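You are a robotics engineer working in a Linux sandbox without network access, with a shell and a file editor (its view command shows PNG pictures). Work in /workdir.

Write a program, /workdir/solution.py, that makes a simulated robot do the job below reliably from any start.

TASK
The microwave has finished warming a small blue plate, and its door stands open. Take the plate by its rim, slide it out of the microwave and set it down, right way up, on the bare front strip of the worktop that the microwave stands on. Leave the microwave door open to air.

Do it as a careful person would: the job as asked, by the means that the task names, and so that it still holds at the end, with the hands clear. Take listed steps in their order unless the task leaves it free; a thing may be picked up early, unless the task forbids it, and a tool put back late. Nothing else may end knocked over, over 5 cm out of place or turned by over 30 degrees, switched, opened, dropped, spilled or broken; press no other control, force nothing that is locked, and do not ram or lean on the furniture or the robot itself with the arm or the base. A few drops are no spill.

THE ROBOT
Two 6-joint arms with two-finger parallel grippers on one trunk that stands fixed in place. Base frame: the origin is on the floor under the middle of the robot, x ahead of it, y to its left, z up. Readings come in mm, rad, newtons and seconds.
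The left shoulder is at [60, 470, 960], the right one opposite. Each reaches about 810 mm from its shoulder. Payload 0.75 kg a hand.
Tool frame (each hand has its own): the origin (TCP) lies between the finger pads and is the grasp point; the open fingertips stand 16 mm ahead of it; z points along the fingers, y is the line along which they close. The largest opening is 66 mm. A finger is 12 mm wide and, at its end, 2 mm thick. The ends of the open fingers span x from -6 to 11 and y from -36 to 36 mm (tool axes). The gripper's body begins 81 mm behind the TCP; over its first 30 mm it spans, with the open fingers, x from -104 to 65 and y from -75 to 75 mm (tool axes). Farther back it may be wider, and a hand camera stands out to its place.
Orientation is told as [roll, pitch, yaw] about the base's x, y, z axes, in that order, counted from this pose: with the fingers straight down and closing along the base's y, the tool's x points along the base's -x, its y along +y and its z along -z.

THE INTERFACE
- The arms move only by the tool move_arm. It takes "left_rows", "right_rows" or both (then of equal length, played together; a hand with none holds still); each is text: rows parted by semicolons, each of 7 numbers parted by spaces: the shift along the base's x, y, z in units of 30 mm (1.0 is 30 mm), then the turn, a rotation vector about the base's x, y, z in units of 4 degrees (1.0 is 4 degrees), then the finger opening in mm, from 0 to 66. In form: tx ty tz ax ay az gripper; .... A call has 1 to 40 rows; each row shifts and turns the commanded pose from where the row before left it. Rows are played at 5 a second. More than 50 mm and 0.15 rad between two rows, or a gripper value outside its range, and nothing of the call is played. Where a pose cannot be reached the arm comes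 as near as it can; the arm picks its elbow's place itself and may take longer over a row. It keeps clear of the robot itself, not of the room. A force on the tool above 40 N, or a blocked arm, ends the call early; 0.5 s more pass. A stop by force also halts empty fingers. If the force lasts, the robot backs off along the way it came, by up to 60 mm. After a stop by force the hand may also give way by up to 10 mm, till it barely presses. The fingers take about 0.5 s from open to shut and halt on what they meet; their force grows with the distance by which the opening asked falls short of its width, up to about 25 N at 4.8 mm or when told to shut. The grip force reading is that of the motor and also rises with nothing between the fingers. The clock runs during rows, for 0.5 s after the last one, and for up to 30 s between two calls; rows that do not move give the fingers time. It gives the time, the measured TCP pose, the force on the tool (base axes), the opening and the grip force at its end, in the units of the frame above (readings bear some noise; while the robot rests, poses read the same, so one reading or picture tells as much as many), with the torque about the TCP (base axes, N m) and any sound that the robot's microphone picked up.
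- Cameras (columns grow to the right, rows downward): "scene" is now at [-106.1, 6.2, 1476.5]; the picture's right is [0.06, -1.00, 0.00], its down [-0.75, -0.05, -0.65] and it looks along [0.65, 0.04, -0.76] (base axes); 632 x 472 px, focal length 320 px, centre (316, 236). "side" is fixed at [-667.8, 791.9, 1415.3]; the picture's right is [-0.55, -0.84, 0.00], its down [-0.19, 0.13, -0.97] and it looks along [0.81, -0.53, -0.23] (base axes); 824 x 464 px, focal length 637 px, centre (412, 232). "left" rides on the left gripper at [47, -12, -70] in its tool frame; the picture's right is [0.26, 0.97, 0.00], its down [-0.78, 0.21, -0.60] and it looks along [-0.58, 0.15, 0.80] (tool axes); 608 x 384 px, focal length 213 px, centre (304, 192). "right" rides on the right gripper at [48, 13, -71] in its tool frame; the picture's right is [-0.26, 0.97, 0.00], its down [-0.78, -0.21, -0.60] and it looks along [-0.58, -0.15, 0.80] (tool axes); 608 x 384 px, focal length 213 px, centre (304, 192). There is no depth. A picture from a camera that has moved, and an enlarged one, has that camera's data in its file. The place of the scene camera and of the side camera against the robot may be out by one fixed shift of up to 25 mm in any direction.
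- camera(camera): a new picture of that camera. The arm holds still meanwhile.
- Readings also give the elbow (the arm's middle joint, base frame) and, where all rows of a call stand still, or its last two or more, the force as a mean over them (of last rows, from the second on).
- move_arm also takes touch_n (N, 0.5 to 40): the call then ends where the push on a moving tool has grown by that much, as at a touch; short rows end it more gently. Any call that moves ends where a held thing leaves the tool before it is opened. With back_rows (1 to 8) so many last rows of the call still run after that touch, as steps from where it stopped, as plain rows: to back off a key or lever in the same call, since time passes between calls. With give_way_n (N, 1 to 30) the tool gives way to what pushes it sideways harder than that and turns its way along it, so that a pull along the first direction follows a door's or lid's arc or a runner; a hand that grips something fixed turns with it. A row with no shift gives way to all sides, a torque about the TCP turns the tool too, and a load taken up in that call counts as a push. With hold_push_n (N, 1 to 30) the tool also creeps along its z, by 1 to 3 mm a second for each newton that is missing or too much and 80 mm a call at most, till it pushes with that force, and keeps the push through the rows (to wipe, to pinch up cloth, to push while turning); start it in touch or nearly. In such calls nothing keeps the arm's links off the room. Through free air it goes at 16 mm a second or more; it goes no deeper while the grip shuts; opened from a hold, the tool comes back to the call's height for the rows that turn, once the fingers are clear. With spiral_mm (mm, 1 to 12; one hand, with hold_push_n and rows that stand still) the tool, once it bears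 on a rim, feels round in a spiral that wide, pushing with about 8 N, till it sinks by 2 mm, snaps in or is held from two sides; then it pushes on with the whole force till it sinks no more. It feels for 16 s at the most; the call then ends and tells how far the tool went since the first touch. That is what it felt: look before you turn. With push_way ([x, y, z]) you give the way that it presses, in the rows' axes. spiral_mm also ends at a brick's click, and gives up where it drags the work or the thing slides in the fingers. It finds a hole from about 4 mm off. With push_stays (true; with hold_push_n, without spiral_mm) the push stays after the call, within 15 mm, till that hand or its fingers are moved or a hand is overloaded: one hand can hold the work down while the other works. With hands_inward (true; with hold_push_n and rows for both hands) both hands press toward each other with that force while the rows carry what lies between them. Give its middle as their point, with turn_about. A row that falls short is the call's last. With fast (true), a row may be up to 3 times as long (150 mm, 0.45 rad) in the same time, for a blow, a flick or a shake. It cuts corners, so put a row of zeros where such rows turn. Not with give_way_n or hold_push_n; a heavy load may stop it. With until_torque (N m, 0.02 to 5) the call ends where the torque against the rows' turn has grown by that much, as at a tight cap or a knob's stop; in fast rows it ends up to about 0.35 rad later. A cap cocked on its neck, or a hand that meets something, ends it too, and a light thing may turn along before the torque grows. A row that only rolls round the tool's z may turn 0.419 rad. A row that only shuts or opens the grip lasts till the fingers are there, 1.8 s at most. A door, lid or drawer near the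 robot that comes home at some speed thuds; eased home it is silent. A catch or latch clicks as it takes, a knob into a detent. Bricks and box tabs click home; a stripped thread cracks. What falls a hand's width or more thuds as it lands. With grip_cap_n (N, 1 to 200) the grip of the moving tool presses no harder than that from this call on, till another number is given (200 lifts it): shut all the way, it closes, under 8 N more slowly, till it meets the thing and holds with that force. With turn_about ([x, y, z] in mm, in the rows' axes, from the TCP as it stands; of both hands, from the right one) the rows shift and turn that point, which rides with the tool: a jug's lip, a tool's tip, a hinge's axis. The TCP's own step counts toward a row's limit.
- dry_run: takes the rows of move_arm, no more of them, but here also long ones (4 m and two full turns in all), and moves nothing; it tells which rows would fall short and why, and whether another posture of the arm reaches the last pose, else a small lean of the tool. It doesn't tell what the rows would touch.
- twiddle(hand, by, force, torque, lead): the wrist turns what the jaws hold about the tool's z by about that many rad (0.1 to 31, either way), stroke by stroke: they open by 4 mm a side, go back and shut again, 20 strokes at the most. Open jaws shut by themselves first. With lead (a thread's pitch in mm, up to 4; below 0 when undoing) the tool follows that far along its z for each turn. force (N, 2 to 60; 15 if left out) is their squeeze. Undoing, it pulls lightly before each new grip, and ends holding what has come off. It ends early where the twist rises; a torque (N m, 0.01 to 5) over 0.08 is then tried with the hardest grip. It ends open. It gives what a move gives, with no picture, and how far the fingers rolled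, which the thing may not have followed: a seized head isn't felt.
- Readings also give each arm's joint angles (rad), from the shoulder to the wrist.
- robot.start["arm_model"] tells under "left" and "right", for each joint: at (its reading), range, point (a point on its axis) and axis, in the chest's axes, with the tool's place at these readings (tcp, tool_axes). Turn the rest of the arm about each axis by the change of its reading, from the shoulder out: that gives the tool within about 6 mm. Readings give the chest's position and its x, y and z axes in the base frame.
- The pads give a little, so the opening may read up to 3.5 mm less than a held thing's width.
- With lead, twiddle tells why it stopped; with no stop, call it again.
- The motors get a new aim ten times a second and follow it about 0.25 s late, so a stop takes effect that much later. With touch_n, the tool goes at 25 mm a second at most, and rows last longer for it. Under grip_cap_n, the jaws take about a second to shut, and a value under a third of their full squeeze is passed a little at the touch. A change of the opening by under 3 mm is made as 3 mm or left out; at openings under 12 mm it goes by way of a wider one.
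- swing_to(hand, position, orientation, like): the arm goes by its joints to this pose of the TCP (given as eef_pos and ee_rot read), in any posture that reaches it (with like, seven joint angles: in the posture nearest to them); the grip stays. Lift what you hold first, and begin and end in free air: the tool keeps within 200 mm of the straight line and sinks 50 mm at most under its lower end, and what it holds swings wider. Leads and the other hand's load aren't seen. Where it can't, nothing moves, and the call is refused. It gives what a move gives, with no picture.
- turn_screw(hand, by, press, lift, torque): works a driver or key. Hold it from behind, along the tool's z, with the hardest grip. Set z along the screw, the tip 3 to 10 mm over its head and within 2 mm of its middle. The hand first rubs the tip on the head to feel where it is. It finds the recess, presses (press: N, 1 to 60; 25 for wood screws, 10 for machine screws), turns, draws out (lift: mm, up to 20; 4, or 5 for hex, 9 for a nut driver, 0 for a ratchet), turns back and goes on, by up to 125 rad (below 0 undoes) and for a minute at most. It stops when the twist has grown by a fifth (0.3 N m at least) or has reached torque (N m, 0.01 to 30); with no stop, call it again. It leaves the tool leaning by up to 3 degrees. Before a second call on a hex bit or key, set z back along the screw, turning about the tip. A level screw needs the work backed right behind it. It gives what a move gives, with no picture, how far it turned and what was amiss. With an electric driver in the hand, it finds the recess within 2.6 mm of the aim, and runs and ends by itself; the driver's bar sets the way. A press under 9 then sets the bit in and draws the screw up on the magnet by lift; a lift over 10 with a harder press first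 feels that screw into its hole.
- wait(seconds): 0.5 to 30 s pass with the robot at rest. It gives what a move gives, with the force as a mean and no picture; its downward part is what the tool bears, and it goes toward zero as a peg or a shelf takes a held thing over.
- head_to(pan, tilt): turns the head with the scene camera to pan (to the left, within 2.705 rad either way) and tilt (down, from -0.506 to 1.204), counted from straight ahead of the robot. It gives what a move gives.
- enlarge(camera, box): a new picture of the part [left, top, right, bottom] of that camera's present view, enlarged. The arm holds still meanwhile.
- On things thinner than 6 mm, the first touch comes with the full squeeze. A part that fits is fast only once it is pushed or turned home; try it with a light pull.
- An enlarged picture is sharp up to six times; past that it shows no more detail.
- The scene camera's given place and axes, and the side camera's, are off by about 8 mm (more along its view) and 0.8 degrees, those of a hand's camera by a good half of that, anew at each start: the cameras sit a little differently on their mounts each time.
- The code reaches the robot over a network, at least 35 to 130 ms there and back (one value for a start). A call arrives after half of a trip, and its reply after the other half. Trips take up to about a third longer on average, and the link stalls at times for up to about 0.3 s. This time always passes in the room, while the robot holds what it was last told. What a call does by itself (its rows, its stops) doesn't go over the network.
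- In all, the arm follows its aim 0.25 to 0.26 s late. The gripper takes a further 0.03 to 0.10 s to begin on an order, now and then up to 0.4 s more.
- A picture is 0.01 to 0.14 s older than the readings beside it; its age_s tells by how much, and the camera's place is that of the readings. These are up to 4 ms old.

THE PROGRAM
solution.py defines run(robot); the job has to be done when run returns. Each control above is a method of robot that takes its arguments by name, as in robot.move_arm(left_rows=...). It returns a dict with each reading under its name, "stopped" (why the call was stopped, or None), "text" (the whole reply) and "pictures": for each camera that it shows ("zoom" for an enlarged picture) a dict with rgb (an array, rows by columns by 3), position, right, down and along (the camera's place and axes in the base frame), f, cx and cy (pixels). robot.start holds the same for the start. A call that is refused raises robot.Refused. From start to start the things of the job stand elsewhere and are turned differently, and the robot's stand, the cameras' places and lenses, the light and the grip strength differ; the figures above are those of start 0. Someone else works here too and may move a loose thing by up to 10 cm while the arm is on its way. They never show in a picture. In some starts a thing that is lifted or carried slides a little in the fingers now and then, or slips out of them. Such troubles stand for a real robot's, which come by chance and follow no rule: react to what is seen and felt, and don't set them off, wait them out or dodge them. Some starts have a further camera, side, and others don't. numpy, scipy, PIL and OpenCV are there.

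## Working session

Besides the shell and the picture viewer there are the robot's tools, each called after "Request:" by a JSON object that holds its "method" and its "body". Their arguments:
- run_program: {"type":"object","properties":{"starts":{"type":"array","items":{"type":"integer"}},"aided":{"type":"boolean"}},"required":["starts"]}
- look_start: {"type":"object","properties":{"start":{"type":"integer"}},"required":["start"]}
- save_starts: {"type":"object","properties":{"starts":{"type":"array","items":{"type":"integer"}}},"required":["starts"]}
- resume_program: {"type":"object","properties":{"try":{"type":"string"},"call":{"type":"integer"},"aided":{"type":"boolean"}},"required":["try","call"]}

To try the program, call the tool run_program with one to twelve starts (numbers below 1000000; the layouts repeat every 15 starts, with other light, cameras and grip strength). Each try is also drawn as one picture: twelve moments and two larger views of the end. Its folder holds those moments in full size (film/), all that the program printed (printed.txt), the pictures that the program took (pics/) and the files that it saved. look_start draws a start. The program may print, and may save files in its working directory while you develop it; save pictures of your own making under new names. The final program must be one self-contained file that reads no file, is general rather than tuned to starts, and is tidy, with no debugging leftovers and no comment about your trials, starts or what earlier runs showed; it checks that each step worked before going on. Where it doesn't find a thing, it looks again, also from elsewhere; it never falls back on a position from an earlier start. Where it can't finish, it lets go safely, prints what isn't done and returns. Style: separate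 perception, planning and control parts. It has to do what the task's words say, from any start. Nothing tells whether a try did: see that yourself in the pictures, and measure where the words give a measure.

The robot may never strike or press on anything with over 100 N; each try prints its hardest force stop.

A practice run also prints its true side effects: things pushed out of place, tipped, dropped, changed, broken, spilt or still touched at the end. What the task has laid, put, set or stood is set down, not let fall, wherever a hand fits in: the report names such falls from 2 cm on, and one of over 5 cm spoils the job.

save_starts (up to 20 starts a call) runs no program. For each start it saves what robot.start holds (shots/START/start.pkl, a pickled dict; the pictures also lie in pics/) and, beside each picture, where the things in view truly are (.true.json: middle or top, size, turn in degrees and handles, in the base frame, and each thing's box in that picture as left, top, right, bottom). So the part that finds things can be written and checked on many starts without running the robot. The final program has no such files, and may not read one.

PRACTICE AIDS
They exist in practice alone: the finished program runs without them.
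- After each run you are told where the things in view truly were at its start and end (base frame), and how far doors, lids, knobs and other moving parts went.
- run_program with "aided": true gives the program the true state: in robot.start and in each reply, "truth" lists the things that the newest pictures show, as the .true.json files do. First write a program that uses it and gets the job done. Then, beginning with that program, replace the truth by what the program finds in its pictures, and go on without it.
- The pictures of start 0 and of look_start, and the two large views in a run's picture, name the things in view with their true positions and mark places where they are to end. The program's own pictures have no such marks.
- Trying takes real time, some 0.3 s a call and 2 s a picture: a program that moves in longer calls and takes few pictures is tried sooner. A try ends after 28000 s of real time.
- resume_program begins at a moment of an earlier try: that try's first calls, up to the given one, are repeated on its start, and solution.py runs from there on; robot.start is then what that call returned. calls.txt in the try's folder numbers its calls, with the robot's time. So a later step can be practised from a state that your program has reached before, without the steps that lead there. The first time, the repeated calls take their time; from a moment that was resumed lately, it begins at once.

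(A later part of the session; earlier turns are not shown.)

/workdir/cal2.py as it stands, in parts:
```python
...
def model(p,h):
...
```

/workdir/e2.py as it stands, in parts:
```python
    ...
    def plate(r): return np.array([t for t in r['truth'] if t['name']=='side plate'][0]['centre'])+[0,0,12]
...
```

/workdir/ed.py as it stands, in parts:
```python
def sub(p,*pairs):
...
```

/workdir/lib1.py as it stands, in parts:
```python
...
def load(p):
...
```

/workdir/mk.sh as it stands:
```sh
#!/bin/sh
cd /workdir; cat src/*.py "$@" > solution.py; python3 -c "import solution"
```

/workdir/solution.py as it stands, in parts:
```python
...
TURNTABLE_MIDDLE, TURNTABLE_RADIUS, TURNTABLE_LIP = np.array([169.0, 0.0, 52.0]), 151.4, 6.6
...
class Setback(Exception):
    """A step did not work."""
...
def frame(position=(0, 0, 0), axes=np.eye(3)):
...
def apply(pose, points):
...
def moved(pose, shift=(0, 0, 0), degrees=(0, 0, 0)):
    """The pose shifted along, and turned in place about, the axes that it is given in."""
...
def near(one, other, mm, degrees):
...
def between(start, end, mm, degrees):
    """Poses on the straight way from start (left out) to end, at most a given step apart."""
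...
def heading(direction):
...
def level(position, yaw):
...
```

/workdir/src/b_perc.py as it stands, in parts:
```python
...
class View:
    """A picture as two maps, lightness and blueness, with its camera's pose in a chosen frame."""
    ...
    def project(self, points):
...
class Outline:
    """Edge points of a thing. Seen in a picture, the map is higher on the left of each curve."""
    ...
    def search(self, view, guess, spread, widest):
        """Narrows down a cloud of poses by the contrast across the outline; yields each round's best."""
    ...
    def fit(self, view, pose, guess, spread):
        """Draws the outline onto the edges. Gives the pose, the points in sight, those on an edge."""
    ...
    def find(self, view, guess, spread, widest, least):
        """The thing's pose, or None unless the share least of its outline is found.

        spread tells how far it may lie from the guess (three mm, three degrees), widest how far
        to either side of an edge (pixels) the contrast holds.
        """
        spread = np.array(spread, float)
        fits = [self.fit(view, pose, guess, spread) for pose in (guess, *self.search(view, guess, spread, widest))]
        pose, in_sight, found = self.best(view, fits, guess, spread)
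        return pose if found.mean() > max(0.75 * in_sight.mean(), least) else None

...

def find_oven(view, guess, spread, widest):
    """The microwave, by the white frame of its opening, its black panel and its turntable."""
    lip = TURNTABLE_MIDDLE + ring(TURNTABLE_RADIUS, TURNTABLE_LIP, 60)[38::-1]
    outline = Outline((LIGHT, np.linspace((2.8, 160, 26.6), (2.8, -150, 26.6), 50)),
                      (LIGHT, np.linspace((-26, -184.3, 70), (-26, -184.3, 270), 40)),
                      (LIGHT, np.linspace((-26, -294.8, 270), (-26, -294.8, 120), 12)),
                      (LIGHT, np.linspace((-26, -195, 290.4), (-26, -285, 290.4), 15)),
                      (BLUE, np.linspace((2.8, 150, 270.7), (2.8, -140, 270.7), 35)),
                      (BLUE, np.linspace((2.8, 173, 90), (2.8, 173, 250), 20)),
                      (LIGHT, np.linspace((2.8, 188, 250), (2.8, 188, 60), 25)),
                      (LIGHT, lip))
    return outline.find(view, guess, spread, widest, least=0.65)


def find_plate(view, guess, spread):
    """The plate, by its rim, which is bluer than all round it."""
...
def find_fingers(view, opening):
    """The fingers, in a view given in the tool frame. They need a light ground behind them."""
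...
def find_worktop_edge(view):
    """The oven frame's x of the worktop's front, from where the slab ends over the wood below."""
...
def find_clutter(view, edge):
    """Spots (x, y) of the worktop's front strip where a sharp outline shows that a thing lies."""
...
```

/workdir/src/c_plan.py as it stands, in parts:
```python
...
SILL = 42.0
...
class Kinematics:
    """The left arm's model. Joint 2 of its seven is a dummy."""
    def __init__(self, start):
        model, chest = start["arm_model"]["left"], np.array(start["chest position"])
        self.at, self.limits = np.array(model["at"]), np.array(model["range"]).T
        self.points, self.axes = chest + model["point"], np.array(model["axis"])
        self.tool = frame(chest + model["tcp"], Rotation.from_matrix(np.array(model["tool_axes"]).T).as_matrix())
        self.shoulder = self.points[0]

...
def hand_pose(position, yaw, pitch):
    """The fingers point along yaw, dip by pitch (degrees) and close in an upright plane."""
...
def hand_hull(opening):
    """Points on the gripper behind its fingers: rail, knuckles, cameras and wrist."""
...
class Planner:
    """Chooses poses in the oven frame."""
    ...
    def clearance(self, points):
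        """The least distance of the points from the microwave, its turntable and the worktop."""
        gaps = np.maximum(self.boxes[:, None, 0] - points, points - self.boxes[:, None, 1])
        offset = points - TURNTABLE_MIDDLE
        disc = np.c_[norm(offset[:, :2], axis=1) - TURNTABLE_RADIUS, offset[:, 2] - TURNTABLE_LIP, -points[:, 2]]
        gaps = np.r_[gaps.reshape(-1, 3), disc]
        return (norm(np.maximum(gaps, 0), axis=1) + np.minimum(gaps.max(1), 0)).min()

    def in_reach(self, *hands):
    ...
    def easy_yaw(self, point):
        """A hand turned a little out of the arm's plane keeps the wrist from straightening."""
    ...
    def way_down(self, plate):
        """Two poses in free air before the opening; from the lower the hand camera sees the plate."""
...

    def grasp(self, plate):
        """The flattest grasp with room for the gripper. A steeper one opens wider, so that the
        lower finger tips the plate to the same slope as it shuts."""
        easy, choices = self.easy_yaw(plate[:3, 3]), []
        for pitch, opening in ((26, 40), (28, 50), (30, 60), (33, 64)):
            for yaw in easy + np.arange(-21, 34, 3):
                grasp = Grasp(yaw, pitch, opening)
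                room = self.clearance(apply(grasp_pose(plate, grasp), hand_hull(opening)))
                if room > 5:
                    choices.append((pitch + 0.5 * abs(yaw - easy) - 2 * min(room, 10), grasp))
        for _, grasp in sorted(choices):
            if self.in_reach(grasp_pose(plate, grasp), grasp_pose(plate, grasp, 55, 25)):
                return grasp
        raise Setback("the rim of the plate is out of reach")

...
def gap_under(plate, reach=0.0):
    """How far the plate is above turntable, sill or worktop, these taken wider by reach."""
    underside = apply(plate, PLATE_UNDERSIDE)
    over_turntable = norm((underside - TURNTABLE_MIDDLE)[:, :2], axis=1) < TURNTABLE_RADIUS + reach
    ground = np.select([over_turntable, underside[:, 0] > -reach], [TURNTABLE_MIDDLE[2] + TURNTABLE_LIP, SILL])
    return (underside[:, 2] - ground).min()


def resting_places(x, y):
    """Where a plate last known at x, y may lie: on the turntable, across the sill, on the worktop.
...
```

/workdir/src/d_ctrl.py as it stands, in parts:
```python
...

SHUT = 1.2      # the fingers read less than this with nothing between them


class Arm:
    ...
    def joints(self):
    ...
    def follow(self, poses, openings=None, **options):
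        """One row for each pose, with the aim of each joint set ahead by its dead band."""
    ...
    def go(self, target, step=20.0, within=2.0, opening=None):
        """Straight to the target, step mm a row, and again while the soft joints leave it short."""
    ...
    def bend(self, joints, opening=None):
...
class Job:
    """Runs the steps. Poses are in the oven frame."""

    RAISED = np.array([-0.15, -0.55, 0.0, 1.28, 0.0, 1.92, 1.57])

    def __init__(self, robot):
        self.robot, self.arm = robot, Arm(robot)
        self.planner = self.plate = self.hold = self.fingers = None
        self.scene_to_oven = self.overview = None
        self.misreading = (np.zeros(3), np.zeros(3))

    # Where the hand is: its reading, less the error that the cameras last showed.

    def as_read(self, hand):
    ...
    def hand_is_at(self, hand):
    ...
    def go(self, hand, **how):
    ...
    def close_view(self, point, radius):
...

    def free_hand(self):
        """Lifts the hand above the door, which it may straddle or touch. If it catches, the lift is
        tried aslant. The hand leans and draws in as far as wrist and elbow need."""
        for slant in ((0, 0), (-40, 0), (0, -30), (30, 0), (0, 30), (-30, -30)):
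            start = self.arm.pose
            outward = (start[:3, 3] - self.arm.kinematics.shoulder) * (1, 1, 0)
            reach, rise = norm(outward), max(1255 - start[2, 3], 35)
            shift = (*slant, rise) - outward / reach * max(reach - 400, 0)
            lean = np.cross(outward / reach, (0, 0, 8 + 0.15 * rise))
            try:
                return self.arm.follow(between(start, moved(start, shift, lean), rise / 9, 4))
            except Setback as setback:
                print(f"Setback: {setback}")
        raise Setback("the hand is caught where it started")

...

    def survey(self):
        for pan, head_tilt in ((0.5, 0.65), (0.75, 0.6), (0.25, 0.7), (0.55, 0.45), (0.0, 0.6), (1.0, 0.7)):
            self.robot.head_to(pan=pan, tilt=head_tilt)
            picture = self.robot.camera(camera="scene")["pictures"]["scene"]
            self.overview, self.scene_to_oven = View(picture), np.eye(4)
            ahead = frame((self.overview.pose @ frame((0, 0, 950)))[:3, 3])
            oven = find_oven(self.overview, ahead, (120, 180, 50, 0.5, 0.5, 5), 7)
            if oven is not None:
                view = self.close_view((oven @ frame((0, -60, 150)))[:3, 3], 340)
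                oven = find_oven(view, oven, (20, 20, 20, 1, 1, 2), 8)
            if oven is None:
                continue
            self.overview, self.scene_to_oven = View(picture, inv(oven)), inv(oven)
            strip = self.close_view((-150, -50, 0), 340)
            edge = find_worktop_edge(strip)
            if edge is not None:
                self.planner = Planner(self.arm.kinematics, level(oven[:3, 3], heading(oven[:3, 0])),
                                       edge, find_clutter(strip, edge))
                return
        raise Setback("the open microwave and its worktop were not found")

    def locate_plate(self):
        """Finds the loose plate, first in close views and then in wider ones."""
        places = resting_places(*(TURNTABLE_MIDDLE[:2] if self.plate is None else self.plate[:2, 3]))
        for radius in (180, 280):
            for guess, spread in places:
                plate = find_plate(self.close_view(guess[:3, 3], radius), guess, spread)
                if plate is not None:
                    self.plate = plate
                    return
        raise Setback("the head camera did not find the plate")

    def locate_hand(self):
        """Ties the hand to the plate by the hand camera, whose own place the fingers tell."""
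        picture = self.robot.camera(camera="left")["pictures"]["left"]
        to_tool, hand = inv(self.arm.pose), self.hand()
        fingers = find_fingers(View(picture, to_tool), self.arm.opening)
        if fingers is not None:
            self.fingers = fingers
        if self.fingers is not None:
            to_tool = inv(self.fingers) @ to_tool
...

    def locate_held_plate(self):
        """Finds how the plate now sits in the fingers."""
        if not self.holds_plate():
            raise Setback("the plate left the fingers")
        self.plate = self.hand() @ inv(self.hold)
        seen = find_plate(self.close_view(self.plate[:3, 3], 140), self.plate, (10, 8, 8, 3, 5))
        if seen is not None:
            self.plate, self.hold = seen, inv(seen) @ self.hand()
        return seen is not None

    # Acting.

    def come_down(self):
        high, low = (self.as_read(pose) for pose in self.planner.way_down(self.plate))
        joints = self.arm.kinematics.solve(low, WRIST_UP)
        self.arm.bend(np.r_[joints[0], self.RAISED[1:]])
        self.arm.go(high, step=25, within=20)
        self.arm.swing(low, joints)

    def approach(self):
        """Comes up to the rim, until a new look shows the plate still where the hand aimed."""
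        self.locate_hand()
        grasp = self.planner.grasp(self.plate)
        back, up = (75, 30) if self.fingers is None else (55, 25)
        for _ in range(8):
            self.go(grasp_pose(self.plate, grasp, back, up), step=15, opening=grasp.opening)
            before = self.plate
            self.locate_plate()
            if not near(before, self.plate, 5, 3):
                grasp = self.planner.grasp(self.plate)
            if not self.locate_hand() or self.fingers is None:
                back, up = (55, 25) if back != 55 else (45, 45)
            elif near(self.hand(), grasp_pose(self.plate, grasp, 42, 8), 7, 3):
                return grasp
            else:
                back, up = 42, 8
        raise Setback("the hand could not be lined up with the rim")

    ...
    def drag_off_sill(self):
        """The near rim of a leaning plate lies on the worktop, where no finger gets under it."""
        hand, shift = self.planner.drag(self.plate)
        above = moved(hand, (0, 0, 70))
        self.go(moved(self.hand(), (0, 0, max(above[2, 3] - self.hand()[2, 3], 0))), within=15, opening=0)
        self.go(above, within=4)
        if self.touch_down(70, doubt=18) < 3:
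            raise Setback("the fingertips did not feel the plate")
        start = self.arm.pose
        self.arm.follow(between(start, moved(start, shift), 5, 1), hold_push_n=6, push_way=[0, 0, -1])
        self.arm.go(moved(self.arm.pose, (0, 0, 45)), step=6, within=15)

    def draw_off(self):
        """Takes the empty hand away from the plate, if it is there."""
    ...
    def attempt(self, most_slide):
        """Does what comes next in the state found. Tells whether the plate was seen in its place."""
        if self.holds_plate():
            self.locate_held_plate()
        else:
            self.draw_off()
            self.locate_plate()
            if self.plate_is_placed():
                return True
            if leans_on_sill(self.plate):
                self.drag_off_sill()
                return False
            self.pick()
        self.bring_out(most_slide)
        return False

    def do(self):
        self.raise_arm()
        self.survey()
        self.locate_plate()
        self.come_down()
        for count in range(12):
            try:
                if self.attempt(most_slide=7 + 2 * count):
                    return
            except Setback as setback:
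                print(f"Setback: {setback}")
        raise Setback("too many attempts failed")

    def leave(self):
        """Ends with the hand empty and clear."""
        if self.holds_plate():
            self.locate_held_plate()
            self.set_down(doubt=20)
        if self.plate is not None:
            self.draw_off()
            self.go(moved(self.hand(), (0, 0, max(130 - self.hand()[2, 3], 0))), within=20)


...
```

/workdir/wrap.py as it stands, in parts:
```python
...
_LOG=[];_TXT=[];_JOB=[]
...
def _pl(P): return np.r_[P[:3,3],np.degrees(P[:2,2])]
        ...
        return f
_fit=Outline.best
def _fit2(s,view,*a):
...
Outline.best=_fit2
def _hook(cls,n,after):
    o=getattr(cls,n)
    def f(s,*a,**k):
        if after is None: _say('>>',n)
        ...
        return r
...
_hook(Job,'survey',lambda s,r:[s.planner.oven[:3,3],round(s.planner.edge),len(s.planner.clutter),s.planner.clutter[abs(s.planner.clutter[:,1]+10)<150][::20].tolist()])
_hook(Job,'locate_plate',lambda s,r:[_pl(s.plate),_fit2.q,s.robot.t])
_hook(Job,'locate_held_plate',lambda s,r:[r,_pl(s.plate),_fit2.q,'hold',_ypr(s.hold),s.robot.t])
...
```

```bash
cd /workdir && cut -c1-200 runs/021_start73/trace.txt | tail -n +18; python3 rel.py 'runs/021_start*' | tail -50
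```

```text
   18 locate_hand True [ 35.7   6.9 117.1   8.9  28.6  -0.5] q 1.00/0.76 mis [-15.8  -4.2  -8.6   4.4   0.5   0.1] fing [ 0.1  2.3 -2.3] TRUE [169.  28.  76.] 0
19 move 3 [ 61.1  14.1 101.7   8.2  30.   -0. ] F [-16   3   0] g 60.1 0 q [1.82, -0.41]   TRUE [169.  28.  76.] 0
20 move 1 [ 67.4  13.4 100.8   8.1  30.4  -0. ] F [-17   4   0] g 60.1 0 q [1.86, -0.41]   TRUE [169.  28.  76.] 0
   21 locate_plate [172.2  30.1  75.1   0.2  -0.1] q 0.97/0.57 TRUE [169.  28.  76.] 0
   22 locate_hand True [70.  13.6 99.8  8.  30.4  0.1] q 0.99/0.71 mis [-18.4  -4.3  -7.6   4.6   0.6   0.1] fing [ 0.   2.4 -1.3] TRUE [169.  28.  76.] 0
23 move 3 [91.9 19.  96.1  8.4 30.4 -0.1] F [-16   3   1] g 60.1 0 q [1.92, -0.4]   TRUE [169.  28.  76.] 0
24 move 3 [109.1  21.4  91.2   8.2  30.1  -0.5] F [-17   2   2] g 60.1 0 q [1.94, -0.39]   TRUE [169.  28.  76.] 0
   25 locate_hand True [110.2  19.8  91.1   8.3  30.   -0.7] q 0.95/0.69 mis [-19.4  -2.7  -7.6   4.5   0.7   0.1] fing [ 0.   2.4 -1.3] TRUE [169.  28.  76.] 0
26 move 10 [110.6  19.9  89.6   8.3  30.4  -0.3] F [-16   5  -1] g 4.3 33 q [1.95, -0.39]   TRUE [184.  30.  82.] 7
   26 place [-112.7   20.    24. ] 10
27 move 4 [113.   17.6 104.5   7.6  20.   -0.1] F [22 -2 -8] g 4.0 33 q [1.3, -0.39]   TRUE [188.  28. 105.] 1
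   28 locate_held_plate True [193.4  30.6 104.7   0.9  -1.2] q 0.96/0.67 hold [-81.5  -2.4  -1.1  -0.4  19.3   1.2] TRUE [188.  28. 106.] 1
29 move 8 [15.2 13.1 98.7  8.1 11.9  1.1] F [17 -5 -6] g 3.6 33 q [0.81, -0.69]   TRUE [105.  29. 102.] 5
   30 locate_held_plate True [106.   31.  102.   -4.4   0.1] q 1.00/0.81 hold [-92.5  -4.2   3.7  -0.3  16.2   0.4] TRUE [105.  29. 102.] 5
>> set_down
31 move 1 [12.9 13.  96.3  8.2 11.9  1.2] F [5 0 5] g 3.6 33 q [0.8, -0.7]   TRUE [103.  29. 100.] 5
32 move 1 [13.2 12.6 94.7  8.1 11.8  1.2] F [4 0 5] g 3.6 33 q [0.79, -0.7]   TRUE [103.  28.  98.] 5
33 move 1 [13.9 12.6 91.3  8.1 11.9  1.2] F [ 5 -1  5] g 3.6 33 q [0.78, -0.7]   TRUE [104.  28.  95.] 5
34 move 1 [13.6 12.2 88.6  8.  11.9  1.2] F [ 4 -2  5] g 3.6 33 q [0.78, -0.71]   TRUE [104.  28.  92.] 4
35 move 1 [13.6 12.3 85.5  8.  11.9  1.2] F [ 4 -1  6] g 3.6 33 q [0.77, -0.72]   TRUE [104.  28.  89.] 4
36 move 1 [12.8 13.2 82.5  8.2 11.8  1.2] F [4 0 5] g 3.6 33 q [0.76, -0.73]   TRUE [103.  29.  86.] 5
37 move 1 [12.8 13.2 79.9  8.2 11.8  1.2] F [3 0 5] g 3.6 33 q [0.76, -0.74]   TRUE [103.  29.  84.] 4
38 move 1 [12.8 13.4 76.4  8.2 11.9  1.2] F [5 0 6] g 3.6 34 q [0.75, -0.74]   TRUE [103.  30.  80.] 4
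39 move 1 [12.6 14.1 76.8  8.5 11.9  0.7] F [ -2   0 -14] g 3.6 33 q [0.75, -0.74]   TRUE [102.  31.  80.] 4
40 move 3 [13.1 12.7 83.6  8.  11.   0.8] F [ -2   0 -10] g 14.9 0 q [0.74, -0.74]   TRUE [103.  31.  76.] 0
41 move 6 [-28.6   7.3  97.    7.9  10.8   1.6] F [14 -3 -6] g 14.5 0 q [0.81, -0.78]   TRUE [102.  31.  76.] 0
42 move 2 [-31.    6.8 115.7   8.5  10.7   0.7] F [ -2   0 -12] g 14.5 0 q [0.88, -0.75]   TRUE [102.  31.  76.] 0
   43 locate_plate [104.7  33.4  74.9   0.2  -0. ] q 0.97/0.71 TRUE [102.  31.  76.] 0
   44 locate_hand True [-36.2   9.5 115.4   8.4  11.1   0.9] q 0.95/0.70 mis [-14.2  -5.4  -7.2   4.7   0.3   0.1] fing [ 0.4  2.1 -3.2] TRUE [102.  31.  76.] 0
   44 grasp [ 8. 26. 40.]
45 move 5 [-22.   15.2 108.    8.   26.   -0.2] F [-13   4  -1] g 39.6 0 q [1.43, -0.48]   TRUE [102.  31.  76.] 0
46 move 1 [-19.2  16.6 108.1   8.1  26.5  -0.1] F [-13   3  -1] g 39.6 0 q [1.45, -0.47]   TRUE [102.  31.  76.] 0
   47 locate_plate [103.6  33.1  75.7   0.3  -0.1] q 0.95/0.58 TRUE [102.  31.  76.] 0
   48 locate_hand True [-18.7  15.2 109.7   8.2  26.3  -0.3] q 0.99/0.69 mis [-14.7  -4.   -8.8   4.5   0.5   0.1] fing [ 0.4  2.1 -3.2] TRUE [102.  31.  76.] 0
49 move 2 [-8.2 18.9 93.1  8.2 26.4 -0.3] F [-14   2   1] g 39.6 0 q [1.35, -0.46]   TRUE [102.  31.  76.] 0
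   50 locate_plate [103.3  33.   75.8   0.3   0. ] q 0.99/0.55 TRUE [102.  31.  76.] 0
   51 locate_hand True [-8.5 19.3 92.7  8.1 26.4 -0.2] q 0.98/0.64 mis [-14.3  -4.4  -8.5   4.6   0.5   0.1] fing [ 0.4  2.1 -3.2] TRUE [102.  31.  76.] 0
52 move 4 [15.7 20.3 85.9  8.1 26.4  0.1] F [-15   2   1] g 39.6 0 q [1.33, -0.44]   TRUE [102.  31.  76.] 0
53 move 4 [33.5 23.2 83.7  7.9 26.3 -0.2] F [-15   2   2] g 39.6 0 q [1.33, -0.42]   TRUE [102.  31.  76.] 0
   54 locate_hand True [34.3 21.5 83.4  8.1 26.3 -0.4] q 0.99/0.68 mis [-15.2  -2.7  -8.1   4.4   0.4   0.1] fing [ 0.4  2.1 -3.2] TRUE [102.  31.  76.] 0
55 move 7 [34.9 21.4 81.1  7.7 26.5 -0.3] F [-7  1  2] g 5.0 33 q [1.32, -0.41]   TRUE [110.  32.  84.] 1
   55 place [-112.7   20.    24. ] 10
56 move 5 [36.1 20.2 84.5  7.3 14.5  0.1] F [4 0 6] g 5.0 33 q [0.77, -0.61]   TRUE [111.  32. 102.] 13
   57 locate_held_plate True [110.8  34.3 101.6 -12.6  -2.5] q 0.99/0.79 hold [-77.8  -4.6   0.4  -0.3  27.4   1. ] TRUE [110.  33. 102.] 13
58 move 4 [22.5 18.6 91.5  7.3 20.6  0.9] F [19 -4 -7] g 4.6 33 q [1.03, -0.49]   TRUE [101.  30.  91.] 2
   59 locate_held_plate True [103.2  32.4  90.1   1.4   1. ] q 0.99/0.69 hold [-81.8  -3.   -0.8  -0.   19.1   0.1] TRUE [100.  30.  91.] 2
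60 move 20 [-194.5    6.4   49.2   10.1   17.9   -0.5] F [5 0 6] g 3.6 33 q [1.22, -1.02]   TRUE [-114.   22.   47.] 1
   61 locate_held_plate True [-118.4   22.1   48.8    1.4   -0.6] q 1.00/0.80 hold [-77.7  -2.4  -1.3  -0.1  16.6   0.3] TRUE [-114.   22.   47.] 1
>> set_down
62 move 4 [-196.2    5.4   29.    10.3   18.1   -0.5] F [ 3 -1  6] g 3.6 33 q [1.17, -1.07]   TRUE [-116.   22.   27.] 2
63 move 1 [-195.9    5.6   27.    10.4   17.9   -0.3] F [ 4 -2  8] g 3.6 33 q [1.16, -1.08]   TRUE [-115.   22.   25.] 1
64 move 1 [-195.8    5.5   25.4   10.2   17.7   -0.2] F [ 4 -3  8] g 3.6 33 q [1.15, -1.09]   TRUE [-115.   22.   24.] 1
65 move 1 [-195.3    5.2   24.3   10.1   17.3   -0. ] F [ 2 -2 11] g 3.6 33 q [1.14, -1.1]   TRUE [-115.   22.   24.] 0
66 move 1 [-195.9    6.4   28.1   10.5   17.2   -0.1] F [  0   2 -16] g 3.6 33 q [1.15, -1.09]   TRUE [-115.   23.   28.] 0
67 move 3 [-195.9    5.9   30.1   10.3   17.     0.1] F [ -2   1 -13] g 14.9 1 q [1.15, -1.09]   TRUE [-116.   23.   24.] 0
68 move 6 [-234.4   -4.    44.8    9.7   17.1    0.6] F [10 -9 -9] g 14.5 0 q [1.4, -1.15]   TRUE [-120.   22.   24.] 0
69 move 2 [-239.5   -1.1   66.3   10.3   16.9   -0.1] F [  2   3 -10] g 14.5 0 q [1.48, -1.16]   TRUE [-120.   22.   24.] 0
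   70 locate_plate [-123.4   23.    24.5    0.    -0.1] q 1.00/0.80 TRUE [-120.   22.   24.] 0
71 move 4 [-239.3   -1.   130.3   10.4   16.5   -0.1] F [ -2  -3 -10] g 14.5 0 q [1.64, -1.16]   TRUE [-120.   22.   24.] 0
cpu 10.7Traceback (most recent call last):
  File "/workdir/rel.py", line 24, in <module>
    print(t)
          ^
NameError: name 't' is not defined
```

View /workdir/runs/021_start73/film.png

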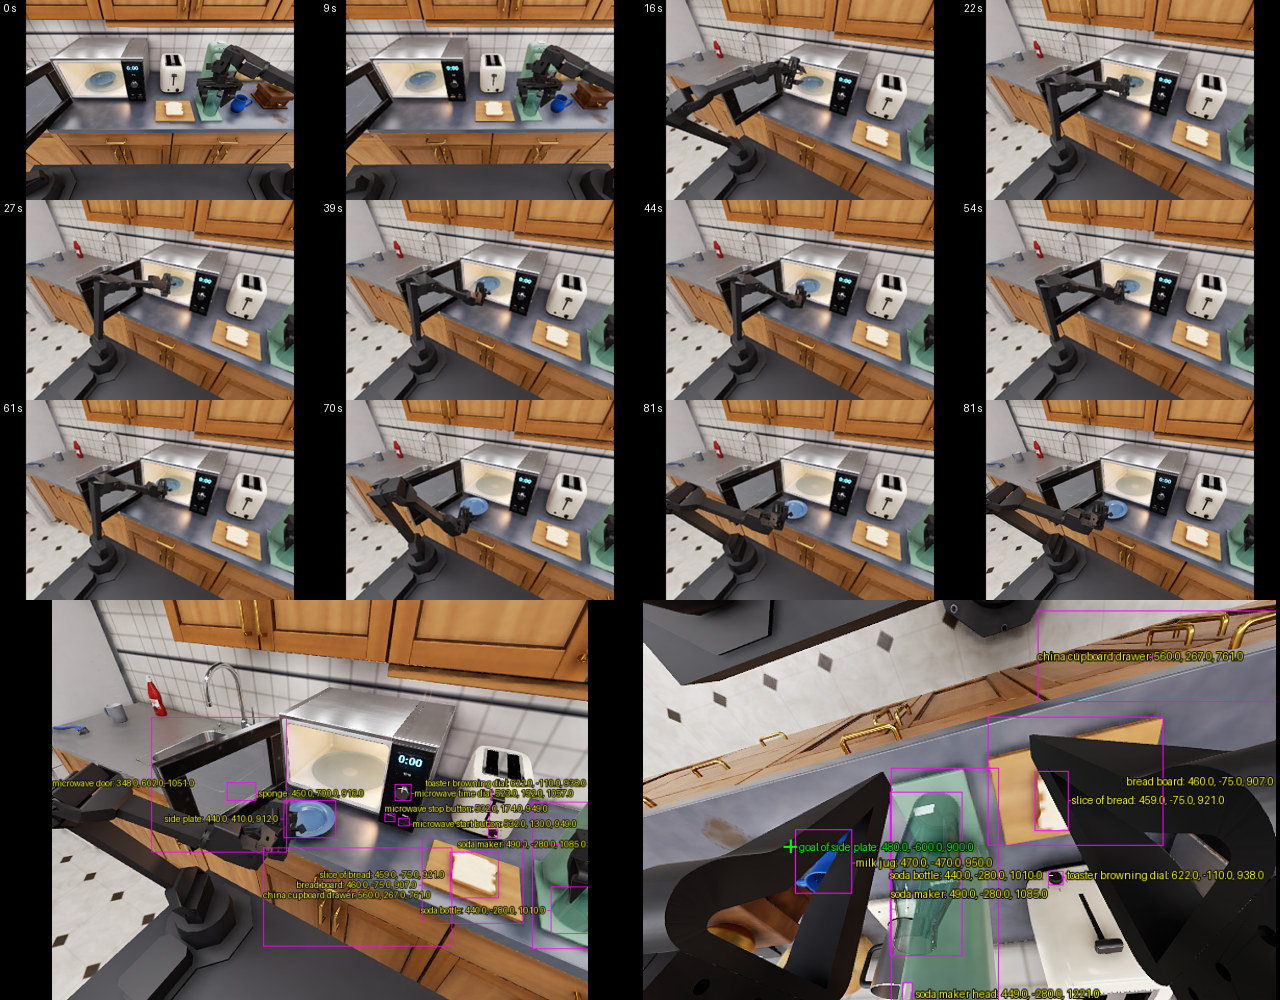

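```bash
cd /workdir && python3 - <<'E'
import json,glob
f=sorted(glob.glob('shots/73/pics/*scene*.true.json'))[0]
d=json.load(open(f))
d=d if isinstance(d,list) else d.get('things',d)
for t in d:
    if 'worktop' in str(t.get('name')) or 'plate' in str(t.get('name')): print(t)
E
cat rel.py; cat ed.py; for s in 21 24 36 39 40 43 54 57 11; do echo == $s; grep -h "locate_held\|!!" runs/021_start$s/trace.txt | cut -c1-170; done
```

```text
{'name': 'side plate', 'centre': [729.0, 416.0, 964.0], 'size': [180.0, 180.0, 24.0], 'yaw': -175.0, 'tilt': 0, 'foot_top_z': [952.0, 976.0], 'box': [150, 168, 212, 200]}
{'name': 'left worktop', 'top': [480.0, -600.0, 900.0], 'size': [2300.0, 260.0], 'yaw': -90.0}
import sys,pickle,glob,re
exec(open('dev.py').read())
def rel(run,full=True):
    L=pickle.load(open(f'runs/{run}/log.pkl','rb'))
    T=open(f'runs/{run}/trace.txt').read().split('\n')
    mis=None;out=[]
    ms={int(l.split()[0]):np.array(re.search(r'mis \[(.*?)\]',l).group(1).split(),float) for l in T if 'locate_hand True' in l}
    for i,(n,r) in enumerate(L):
        if i in ms: mis=ms[i]
        if n!='move_arm' or mis is None or r['left_opening']>14: continue
        t=[t for t in r.get('truth',[]) if t['name']=='side plate']
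        if not t: continue
        t=t[0]
        H=frame(r['left_eef_pos'],Rotation.from_euler('xyz',r['left_ee_rot']).as_matrix()@np.diag([-1,1,-1]))
        H=moved(H,-mis[:3],-mis[3:])
        c=apply(inv(H),np.array([t['centre']],float))[0]
        out.append(f"{i}:({c[0]:.0f},{c[1]:.0f},{c[2]:.0f}|p{-np.degrees(np.arcsin(H[2,2])):.0f} t{t.get('tilt')} g{r['left_opening']})")
    print(run,' '.join(out))
    return t
for g in sys.argv[1:]:
    for d in sorted(glob.glob('runs/'+g)): 
        try: t=rel(d[5:])
        except Exception as e: print(d,e)
print(t)
def sub(p,*pairs):
    s=open(p).read()
    for a,b in pairs:
        if isinstance(a,tuple):
            i=s.index(a[0]);j=s.index(a[1],i) if a[1] else len(s);s=s[:i]+b+s[j:]
        else:
            assert a in s,a; s=s.replace(a,b)
    open(p,'w').write(s)
== 21
   27 locate_held_plate True [169.  -13.9  87.2  -0.    2.7] q 0.96/0.55 hold [-76.7   1.4  -0.5   1.   20.1  -2.6] TRUE [167. -15.  87.] 3
   29 locate_held_plate True [ 82.9  -8.5 104.3  -5.4  -0.8] q 1.00/0.81 hold [-74.1  -2.2   1.3   1.   18.   -2.8] TRUE [ 84.  -9. 103.] 6
   31 locate_held_plate True [-121.2   -7.5   53.6   -1.     0.1] q 1.00/0.78 hold [-70.2  -4.5   0.8   1.1  18.   -2.9] TRUE [-117.   -8.   52.] 1
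== 24
   28 locate_held_plate True [160.5  26.   91.7  -0.    1.8] q 0.80/0.57 hold [-75.7  -4.1  -3.5   0.7  19.9  -1.8] TRUE [161.  26.  90.] 2
   30 locate_held_plate True [ 84.4  25.3 101.4  -5.7  -3. ] q 1.00/0.84 hold [-73.7  -7.   -3.    0.5  19.5  -1. ] TRUE [87. 26. 99.] 7
   32 locate_held_plate True [-119.8   14.9   58.6   -1.1   -0.7] q 1.00/0.83 hold [-66.   -3.2  -3.9   0.3  19.3  -0.5] TRUE [-113.   16.   56.] 2
== 36
   28 locate_held_plate True [171.5 -13.5  85.5  -1.1   2.7] q 0.96/0.55 hold [-79.8  -0.8   2.2   1.   21.2  -2.4] TRUE [166. -15.  88.] 3
   30 locate_held_plate True [ 82.4 -10.3 106.   -6.4  -0.6] q 0.99/0.73 hold [-75.5  -3.6   2.3   1.   20.4  -2.5] TRUE [ 81. -11. 106.] 7
   32 locate_held_plate True [-120.3   -7.    55.    -0.7   -0.1] q 1.00/0.74 hold [-69.1  -4.7   0.2   1.   20.2  -2.6] TRUE [-115.   -7.   53.] 1
== 39
   30 locate_held_plate True [158.7  28.4  89.9   0.5   0.9] q 0.85/0.58 hold [-77.2  -6.5  -2.3   0.3  19.5  -0.7] TRUE [157.  27.  89.] 1
   32 locate_held_plate True [83.6 28.2 98.7 -5.5 -2.8] q 0.99/0.82 hold [-74.2 -10.4  -1.8   0.1  18.9  -0.1] TRUE [85. 28. 98.] 6
   34 locate_held_plate True [-119.8   17.6   60.    -1.    -0.3] q 1.00/0.83 hold [-67.3  -9.4  -3.3  -0.   18.7   0.4] TRUE [-114.   17.   58.] 1
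== 40
   29 locate_held_plate True [179.3   6.  106.6  -5.4  -1. ] q 0.99/0.79 hold [-78.6   1.8  -6.2  -0.3  25.3   0.5] TRUE [178.   5. 106.] 6
   31 locate_held_plate True [ 80.9   3.9 107.   -7.5  -0.5] q 0.99/0.79 hold [-77.9   4.8  -7.1  -0.1  25.6   0.2] TRUE [ 81.   3. 107.] 8
   33 locate_held_plate True [-119.4    7.5   53.7   -1.3    0.6] q 1.00/0.74 hold [-72.9  10.7  -7.7  -0.1  25.6   0. ] TRUE [-115.    7.   53.] 2
== 43
   26 locate_held_plate True [195.   34.3 103.7   3.    0.1] q 0.98/0.64 hold [-85.8  -5.6  -0.7  -0.3  16.8   0.9] TRUE [190.  32. 104.] 3
   28 locate_held_plate True [ 92.6  32.9 104.1  -6.3  -1.9] q 0.99/0.78 hold [-82.9  -8.9   0.1  -0.3  16.3   1. ] TRUE [ 92.  31. 105.] 7
   30 locate_held_plate True [-119.2   22.3   55.1   -1.1   -1.1] q 1.00/0.81 hold [-77.9 -10.4  -2.2  -0.4  16.4   1.4] TRUE [-114.   22.   53.] 2
== 54
   27 locate_held_plate True [183.4 -23.6  86.7   2.2  -1.6] q 0.90/0.58 hold [-80.7  -6.   -0.3  -0.6  18.4   1.6] TRUE [179. -25.  88.] 3
   29 locate_held_plate True [ 81.5 -22.5 103.9  -6.4  -2.3] q 1.00/0.83 hold [-77.5  -9.8  -0.6  -0.8  18.    2.7] TRUE [ 81. -23. 104.] 7
   31 locate_held_plate True [-122.4  -30.6   55.5   -0.8   -0.5] q 1.00/0.79 hold [-70.9  -7.1  -1.4  -0.9  17.9   3.1] TRUE [-119.  -31.   55.] 1
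== 57
   28 locate_held_plate True [179.8  -4.5  92.4   0.7  -1.8] q 0.99/0.67 hold [-79.1  -1.5  -0.5  -0.8  19.4   2.1] TRUE [178.  -4.  92.] 2
   30 locate_held_plate True [ 80.   -3.  103.2  -6.5  -2. ] q 0.99/0.80 hold [-77.1  -6.6   1.2  -0.9  18.8   2.8] TRUE [ 81.  -3. 103.] 7
   32 locate_held_plate True [-117.3   -8.3   52.5   -1.2   -1.5] q 1.00/0.81 hold [-72.2  -5.7  -0.3  -1.3  18.9   3.9] TRUE [-112.   -8.   51.] 2
== 11
   27 locate_held_plate True [181.1   7.6  91.1   1.9   0.5] q 0.93/0.56 hold [-75.3   2.    1.1  -0.   18.    0.1] TRUE [180.   7.  90.] 2
   29 locate_held_plate True [90.6  8.3 95.1 -3.8 -1.1] q 1.00/0.80 hold [-81.6   2.5   5.    0.1  14.7  -0.4] TRUE [90.  7. 95.] 4
   31 locate_held_plate True [-116.2   10.6   54.5   -1.5   -0.1] q 1.00/0.83 hold [-77.7   3.9   2.2   0.2  14.8  -1. ] TRUE [-111.   10.   53.] 2
```

```bash
cd /workdir && cp -r src src_bak21 && python3 - <<'E'
from ed import sub
sub('src/b_perc.py',
 (('        fits = [self.fit(view, pose, guess, spread) for pose in (guess,','\n\ndef find_oven'),
'''        candidates = [guess, *self.search(view, guess, spread, widest)]
        pose, in_sight, found = max((self.fit(view, pose, guess, spread) for pose in candidates),
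                                    key=lambda fit: fit[2].sum() - 0.6 * fit[1].sum())
        return pose if found.mean() > max(0.75 * in_sight.mean(), least) else None
'''))
sub('src/c_plan.py',
 ('''        self.tool = frame(chest + model["tcp"], Rotation.from_matrix(np.array(model["tool_axes"]).T).as_matrix())
''','''        tool_axes = Rotation.from_matrix(np.array(model["tool_axes"]).T).as_matrix()
        self.tool = frame(chest + model["tcp"], tool_axes)
'''),
 ('''        offset = points - TURNTABLE_MIDDLE
        disc = np.c_[norm(offset[:, :2], axis=1) - TURNTABLE_RADIUS, offset[:, 2] - TURNTABLE_LIP, -points[:, 2]]
        gaps = np.r_[gaps.reshape(-1, 3), disc]
''','''        x, y, z = (points - TURNTABLE_MIDDLE).T
        disc = np.c_[np.hypot(x, y) - TURNTABLE_RADIUS, z - TURNTABLE_LIP, -points[:, 2]]
        gaps = np.r_[gaps.reshape(-1, 3), disc]
'''),
 ('''    def grasp(self, plate):
''','''    def lookouts(self, plate):
        """Other places before the opening for the hand and its camera."""
        _, low = self.way_down(plate)
        places = low[:3, 3] + [(0, -70, 30), (0, 70, 30), (0, 0, 50)]
        hands = [hand_pose(place, self.easy_yaw(place), 20) for place in places]
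        return [hand for hand in hands
                if self.in_reach(hand) and self.clearance(apply(hand, hand_hull(66))) > 20]

    def grasp(self, plate):
'''),
 ('''    over_turntable = norm((underside - TURNTABLE_MIDDLE)[:, :2], axis=1) < TURNTABLE_RADIUS + reach
    ground = np.select([over_turntable, underside[:, 0] > -reach], [TURNTABLE_MIDDLE[2] + TURNTABLE_LIP, SILL])
''','''    over_turntable = norm((underside - TURNTABLE_MIDDLE)[:, :2], axis=1) < TURNTABLE_RADIUS + reach
    over_sill = underside[:, 0] > -reach
    ground = np.select([over_turntable, over_sill], [TURNTABLE_MIDDLE[2] + TURNTABLE_LIP, SILL])
'''))
sub('src/d_ctrl.py',
 ('''    RAISED = np.array([-0.15, -0.55, 0.0, 1.28, 0.0, 1.92, 1.57])
''','''    RAISED = np.array([-0.15, -0.55, 0.0, 1.28, 0.0, 1.92, 1.57])
    HAND_SPREAD = (25, 25, 18, 3, 3)    # how far the hand may be from its reading (mm, degrees)
'''),
 (('    def free_hand(self):','    def survey(self):'),
'''    def hand_view(self):
        """The hand camera's view. The fingers in it tell how the camera sits on its mount."""
        picture = self.robot.camera(camera="left")["pictures"]["left"]
        to_tool = inv(self.arm.pose)
        fingers = find_fingers(View(picture, to_tool), self.arm.opening)
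        if fingers is not None:
            self.fingers = fingers
        if self.fingers is not None:
            to_tool = inv(self.fingers) @ to_tool
        return View(picture, self.hand() @ to_tool)

'''),
 (('    def survey(self):','    def locate_held_plate(self):'),
'''    def locate_oven(self):
        """Finds the microwave and the worktop before it in the head camera's present view."""
        picture = self.robot.camera(camera="scene")["pictures"]["scene"]
        self.overview, self.scene_to_oven = View(picture), np.eye(4)
        ahead = frame((self.overview.pose @ frame((0, 0, 950)))[:3, 3])
        oven = find_oven(self.overview, ahead, (120, 180, 50, 0.5, 0.5, 5), 7)
        if oven is not None:
            view = self.close_view((oven @ frame((0, -60, 150)))[:3, 3], 340)
            oven = find_oven(view, oven, (20, 20, 20, 1, 1, 2), 8)
        if oven is None:
            return False
        self.overview, self.scene_to_oven = View(picture, inv(oven)), inv(oven)
        strip = self.close_view((-150, -50, 0), 340)
        edge = find_worktop_edge(strip)
        if edge is not None:
            self.planner = Planner(self.arm.kinematics, level(oven[:3, 3], heading(oven[:3, 0])),
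                                   edge, find_clutter(strip, edge))
        return edge is not None

    def looks_for_plate(self):
        """Yields what each look finds: close ones of the head camera, wider ones, the hand camera's."""
        places = resting_places(*(TURNTABLE_MIDDLE[:2] if self.plate is None else self.plate[:2, 3]))
        for radius in (180, 280):
            for guess, spread in places:
                yield find_plate(self.close_view(guess[:3, 3], radius), guess, spread)
        view = self.hand_view()
        for guess, spread in places:
            yield find_plate(view, guess, np.maximum(spread, self.HAND_SPREAD))

    def locate_plate(self):
        seen = next((plate for plate in self.looks_for_plate() if plate is not None), None)
        if seen is not None:
            self.plate = seen
        return seen is not None

    def locate_hand(self):
        """Ties the hand to the plate by the hand camera."""
        seen = find_plate(self.hand_view(), self.plate, self.HAND_SPREAD)
        if seen is not None:
            self.hand_is_at(self.plate @ inv(seen) @ self.hand())
        return seen is not None

'''),
 ('''    # Acting.

''','''    def survey(self):
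        """Turns the head until microwave, worktop and plate are found."""
        for pan, dip in ((0.5, 0.65), (0.75, 0.6), (0.25, 0.7), (0.55, 0.45), (0.0, 0.6), (1.0, 0.7)):
            self.robot.head_to(pan=pan, tilt=dip)
            if self.locate_oven() and self.locate_plate():
                return
        raise Setback("the open microwave with the plate was not found")

    def search_plate(self):
        """While the plate is not found, the hand gets out of the way and looks from other places."""
        if self.locate_plate():
            return
        for lookout in self.planner.lookouts(self.plate):
            self.lift_hand(CLEAR_HEIGHT)
            self.go(lookout, within=15)
            if self.locate_plate():
                return
        raise Setback("the plate was not found")

    # Acting.

    def free_hand(self):
        """Lifts the hand above the door, which it may straddle or touch. If it catches, the lift is
        tried aslant. The hand leans and draws in as far as wrist and elbow need."""
        for slant in ((0, 0), (-40, 0), (0, -30), (30, 0), (0, 30), (-30, -30)):
            start = self.arm.pose
            outward = (start[:3, 3] - self.arm.kinematics.shoulder) * (1, 1, 0)
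            reach, rise = norm(outward), max(1255 - start[2, 3], 35)
            shift = (*slant, rise) - outward / reach * max(reach - 400, 0)
            lean = np.cross(outward / reach, (0, 0, 8 + 0.15 * rise))
            try:
                return self.arm.follow(between(start, moved(start, shift, lean), rise / 9, 4))
            except Setback as setback:
                print(f"Setback: {setback}")
        raise Setback("the hand is caught and could not be raised")

    def raise_arm(self):
        """Up and out of the head camera's way; it turns sideways only once it is high."""
        self.free_hand()
        upright = self.RAISED.copy()
        upright[[0, 6]] = self.arm.joints[[0, 6]]
        self.arm.bend(upright)
        self.arm.bend(self.RAISED, 40)

    def lift_hand(self, height, opening=None):
        hand = self.hand()
        self.go(moved(hand, (0, 0, max(height - hand[2, 3], 0))), within=15, opening=opening)

'''),
 ('''            self.locate_plate()
            if not near(before, self.plate, 5, 3):''','''            if not self.locate_plate():
                raise Setback("the plate was lost from sight")
            if not near(before, self.plate, 5, 3):'''),
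 ('''        self.go(moved(self.hand(), (0, 0, max(above[2, 3] - self.hand()[2, 3], 0))), within=15, opening=0)
''','''        self.lift_hand(above[2, 3], opening=0)
'''),
 ('''            self.draw_off()
            self.locate_plate()
''','''            self.draw_off()
            self.search_plate()
'''),
 ('''        self.survey()
        self.locate_plate()
''','''        self.survey()
'''),
 ('''                    return
            except Setback as setback:
''','''                    return
            except (Setback, self.robot.Refused) as setback:
'''),
 ('''            self.go(moved(self.hand(), (0, 0, max(130 - self.hand()[2, 3], 0))), within=20)
''','''            self.lift_hand(CLEAR_HEIGHT)
'''),
 ('''SHUT = 1.2      # the fingers read less than this with nothing between them
''','''SHUT = 1.2              # the fingers read less than this with nothing between them
CLEAR_HEIGHT = 140.0    # a hand this far over the worktop passes above the plate
'''))
sub('wrap.py',
 (('_fit=Outline.best','def _hook(cls'),
'''_fit=Outline.fit;_find=Outline.find;_FITS=[]
def _fit1(s,*a):
    r=_fit(s,*a);_FITS.append(r);return r
def _fit2(s,view,guess,spread,*a,**k):
    _FITS.clear();out=_find(s,view,guess,spread,*a,**k)
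    r=max(_FITS,key=lambda fit: fit[2].sum() - 0.6 * fit[1].sum())
    _fit2.q='q %.2f/%.2f'%(r[2].sum()/max(1,r[1].sum()),r[2].mean());_LOG[-1][1].setdefault('fits',[]).append((view.pose,guess,np.array(spread,float),r[0],view.project(apply(r[0],s.points)),r[1],r[2]));return out
Outline.fit=_fit1;Outline.find=_fit2
'''),
 ("_hook(Job,'locate_plate',lambda s,r:[_pl(s.plate),","_hook(Job,'locate_plate',lambda s,r:[r and _pl(s.plate),"))
E
./mk.sh; awk 'length>110{print FILENAME": "FNR": "length}' solution.py
cat > /tmp/lk.py <<'E'
import pickle,json,glob,sys
sys.path.insert(0,'/workdir')
from solution import *
np.set_printoptions(precision=1,suppress=True,linewidth=200)
for s in [0,1,2,3,4,5,6,7,8,9,25,11,12,13,14]:
    try: st=pickle.load(open(f'shots/{s}/start.pkl','rb'))
    except Exception as e: print(s,e);continue
    O=None
    for f in glob.glob(f'shots/{s}/pics/*.true.json'):
        d=json.load(open(f)); d=d if isinstance(d,list) else d.get('things',d)
        for t in d:
            if t['name']=='left worktop': O=np.array([t['top'][0]+80,t['top'][1]+988,900.])
    K=Kinematics(st);P=Planner(K,frame(O),-230,np.zeros((0,2)))
    pl=frame((160,0,76));_,low=P.way_down(pl)
    places = low[:3, 3] + [(0, -70, 30), (0, 70, 30), (0, 0, 50)]
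    hands = [hand_pose(place, P.easy_yaw(place), 20) for place in places]
    print(s,O,low[:3,3],[(P.in_reach(h),round(P.clearance(apply(h,hand_hull(66))))) for h in hands])
E
python3 /tmp/lk.py
```

```text
0 [560. 438. 900.] [-110.  -30.  150.] [(True, 113), (True, 32), (True, 91)]
1 [560. 438. 900.] [-110.  -30.  150.] [(True, 113), (True, 32), (True, 91)]
2 [560. 438. 900.] [-110.  -30.  150.] [(True, 113), (True, 32), (True, 91)]
3 [560. 438. 900.] [-110.  -30.  150.] [(True, 113), (True, 32), (True, 91)]
4 [510. 438. 900.] [-110.  -30.  150.] [(True, 116), (True, 33), (True, 90)]
5 [560. 438. 900.] [-110.  -30.  150.] [(True, 113), (True, 32), (True, 91)]
6 [610. 388. 900.] [-110.  -30.  150.] [(True, 117), (True, 25), (True, 85)]
7 [510. 488. 900.] [-110.  -30.  150.] [(True, 107), (True, 44), (True, 99)]
8 [610. 488. 900.] [-110.  -30.  150.] [(True, 104), (True, 41), (True, 99)]
9 [610. 488. 900.] [-110.  -30.  150.] [(True, 104), (True, 41), (True, 99)]
25 [Errno 2] No such file or directory: 'shots/25/start.pkl'
11 [510. 388. 900.] [-110.  -30.  150.] [(True, 120), (True, 23), (True, 77)]
12 [560. 338. 900.] [-110.  -30.  150.] [(True, 121), (True, 17), (True, 68)]
13 [560. 388. 900.] [-110.  -30.  150.] [(True, 118), (True, 24), (True, 81)]
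14 [560. 438. 900.] [-110.  -30.  150.] [(True, 113), (True, 32), (True, 91)]
```

```bash
cd /workdir && python3 - <<'E'
from ed import sub
sub('src/c_plan.py',('[(0, -70, 30), (0, 70, 30), (0, 0, 50)]','[(0, -70, 20), (0, 40, 20), (0, 0, 60)]'))
E
cat > xblind.py <<'E'


# ---- staged blindness (development only)
_B={'n':0}
_fp=find_plate
_lfp=Job.looks_for_plate
def _looks(self):
    _B['n']+=1;n=_B['n']
    for k,p in enumerate(_lfp(self)):
        head=k<6
        if n==1: yield None            # first survey fails
        elif n in (3,4): yield None     # both cameras fail after coming down, and at first lookout
        elif n in (5,7,8): yield None if head else p   # only hand camera
        elif n>8 and self.plate[0,3]<0 and _B.setdefault('m',n)==n: yield None
        else: yield p
Job.looks_for_plate=_looks
E
./mk.sh xblind.py wrap.py
```

```text
(no output)
```

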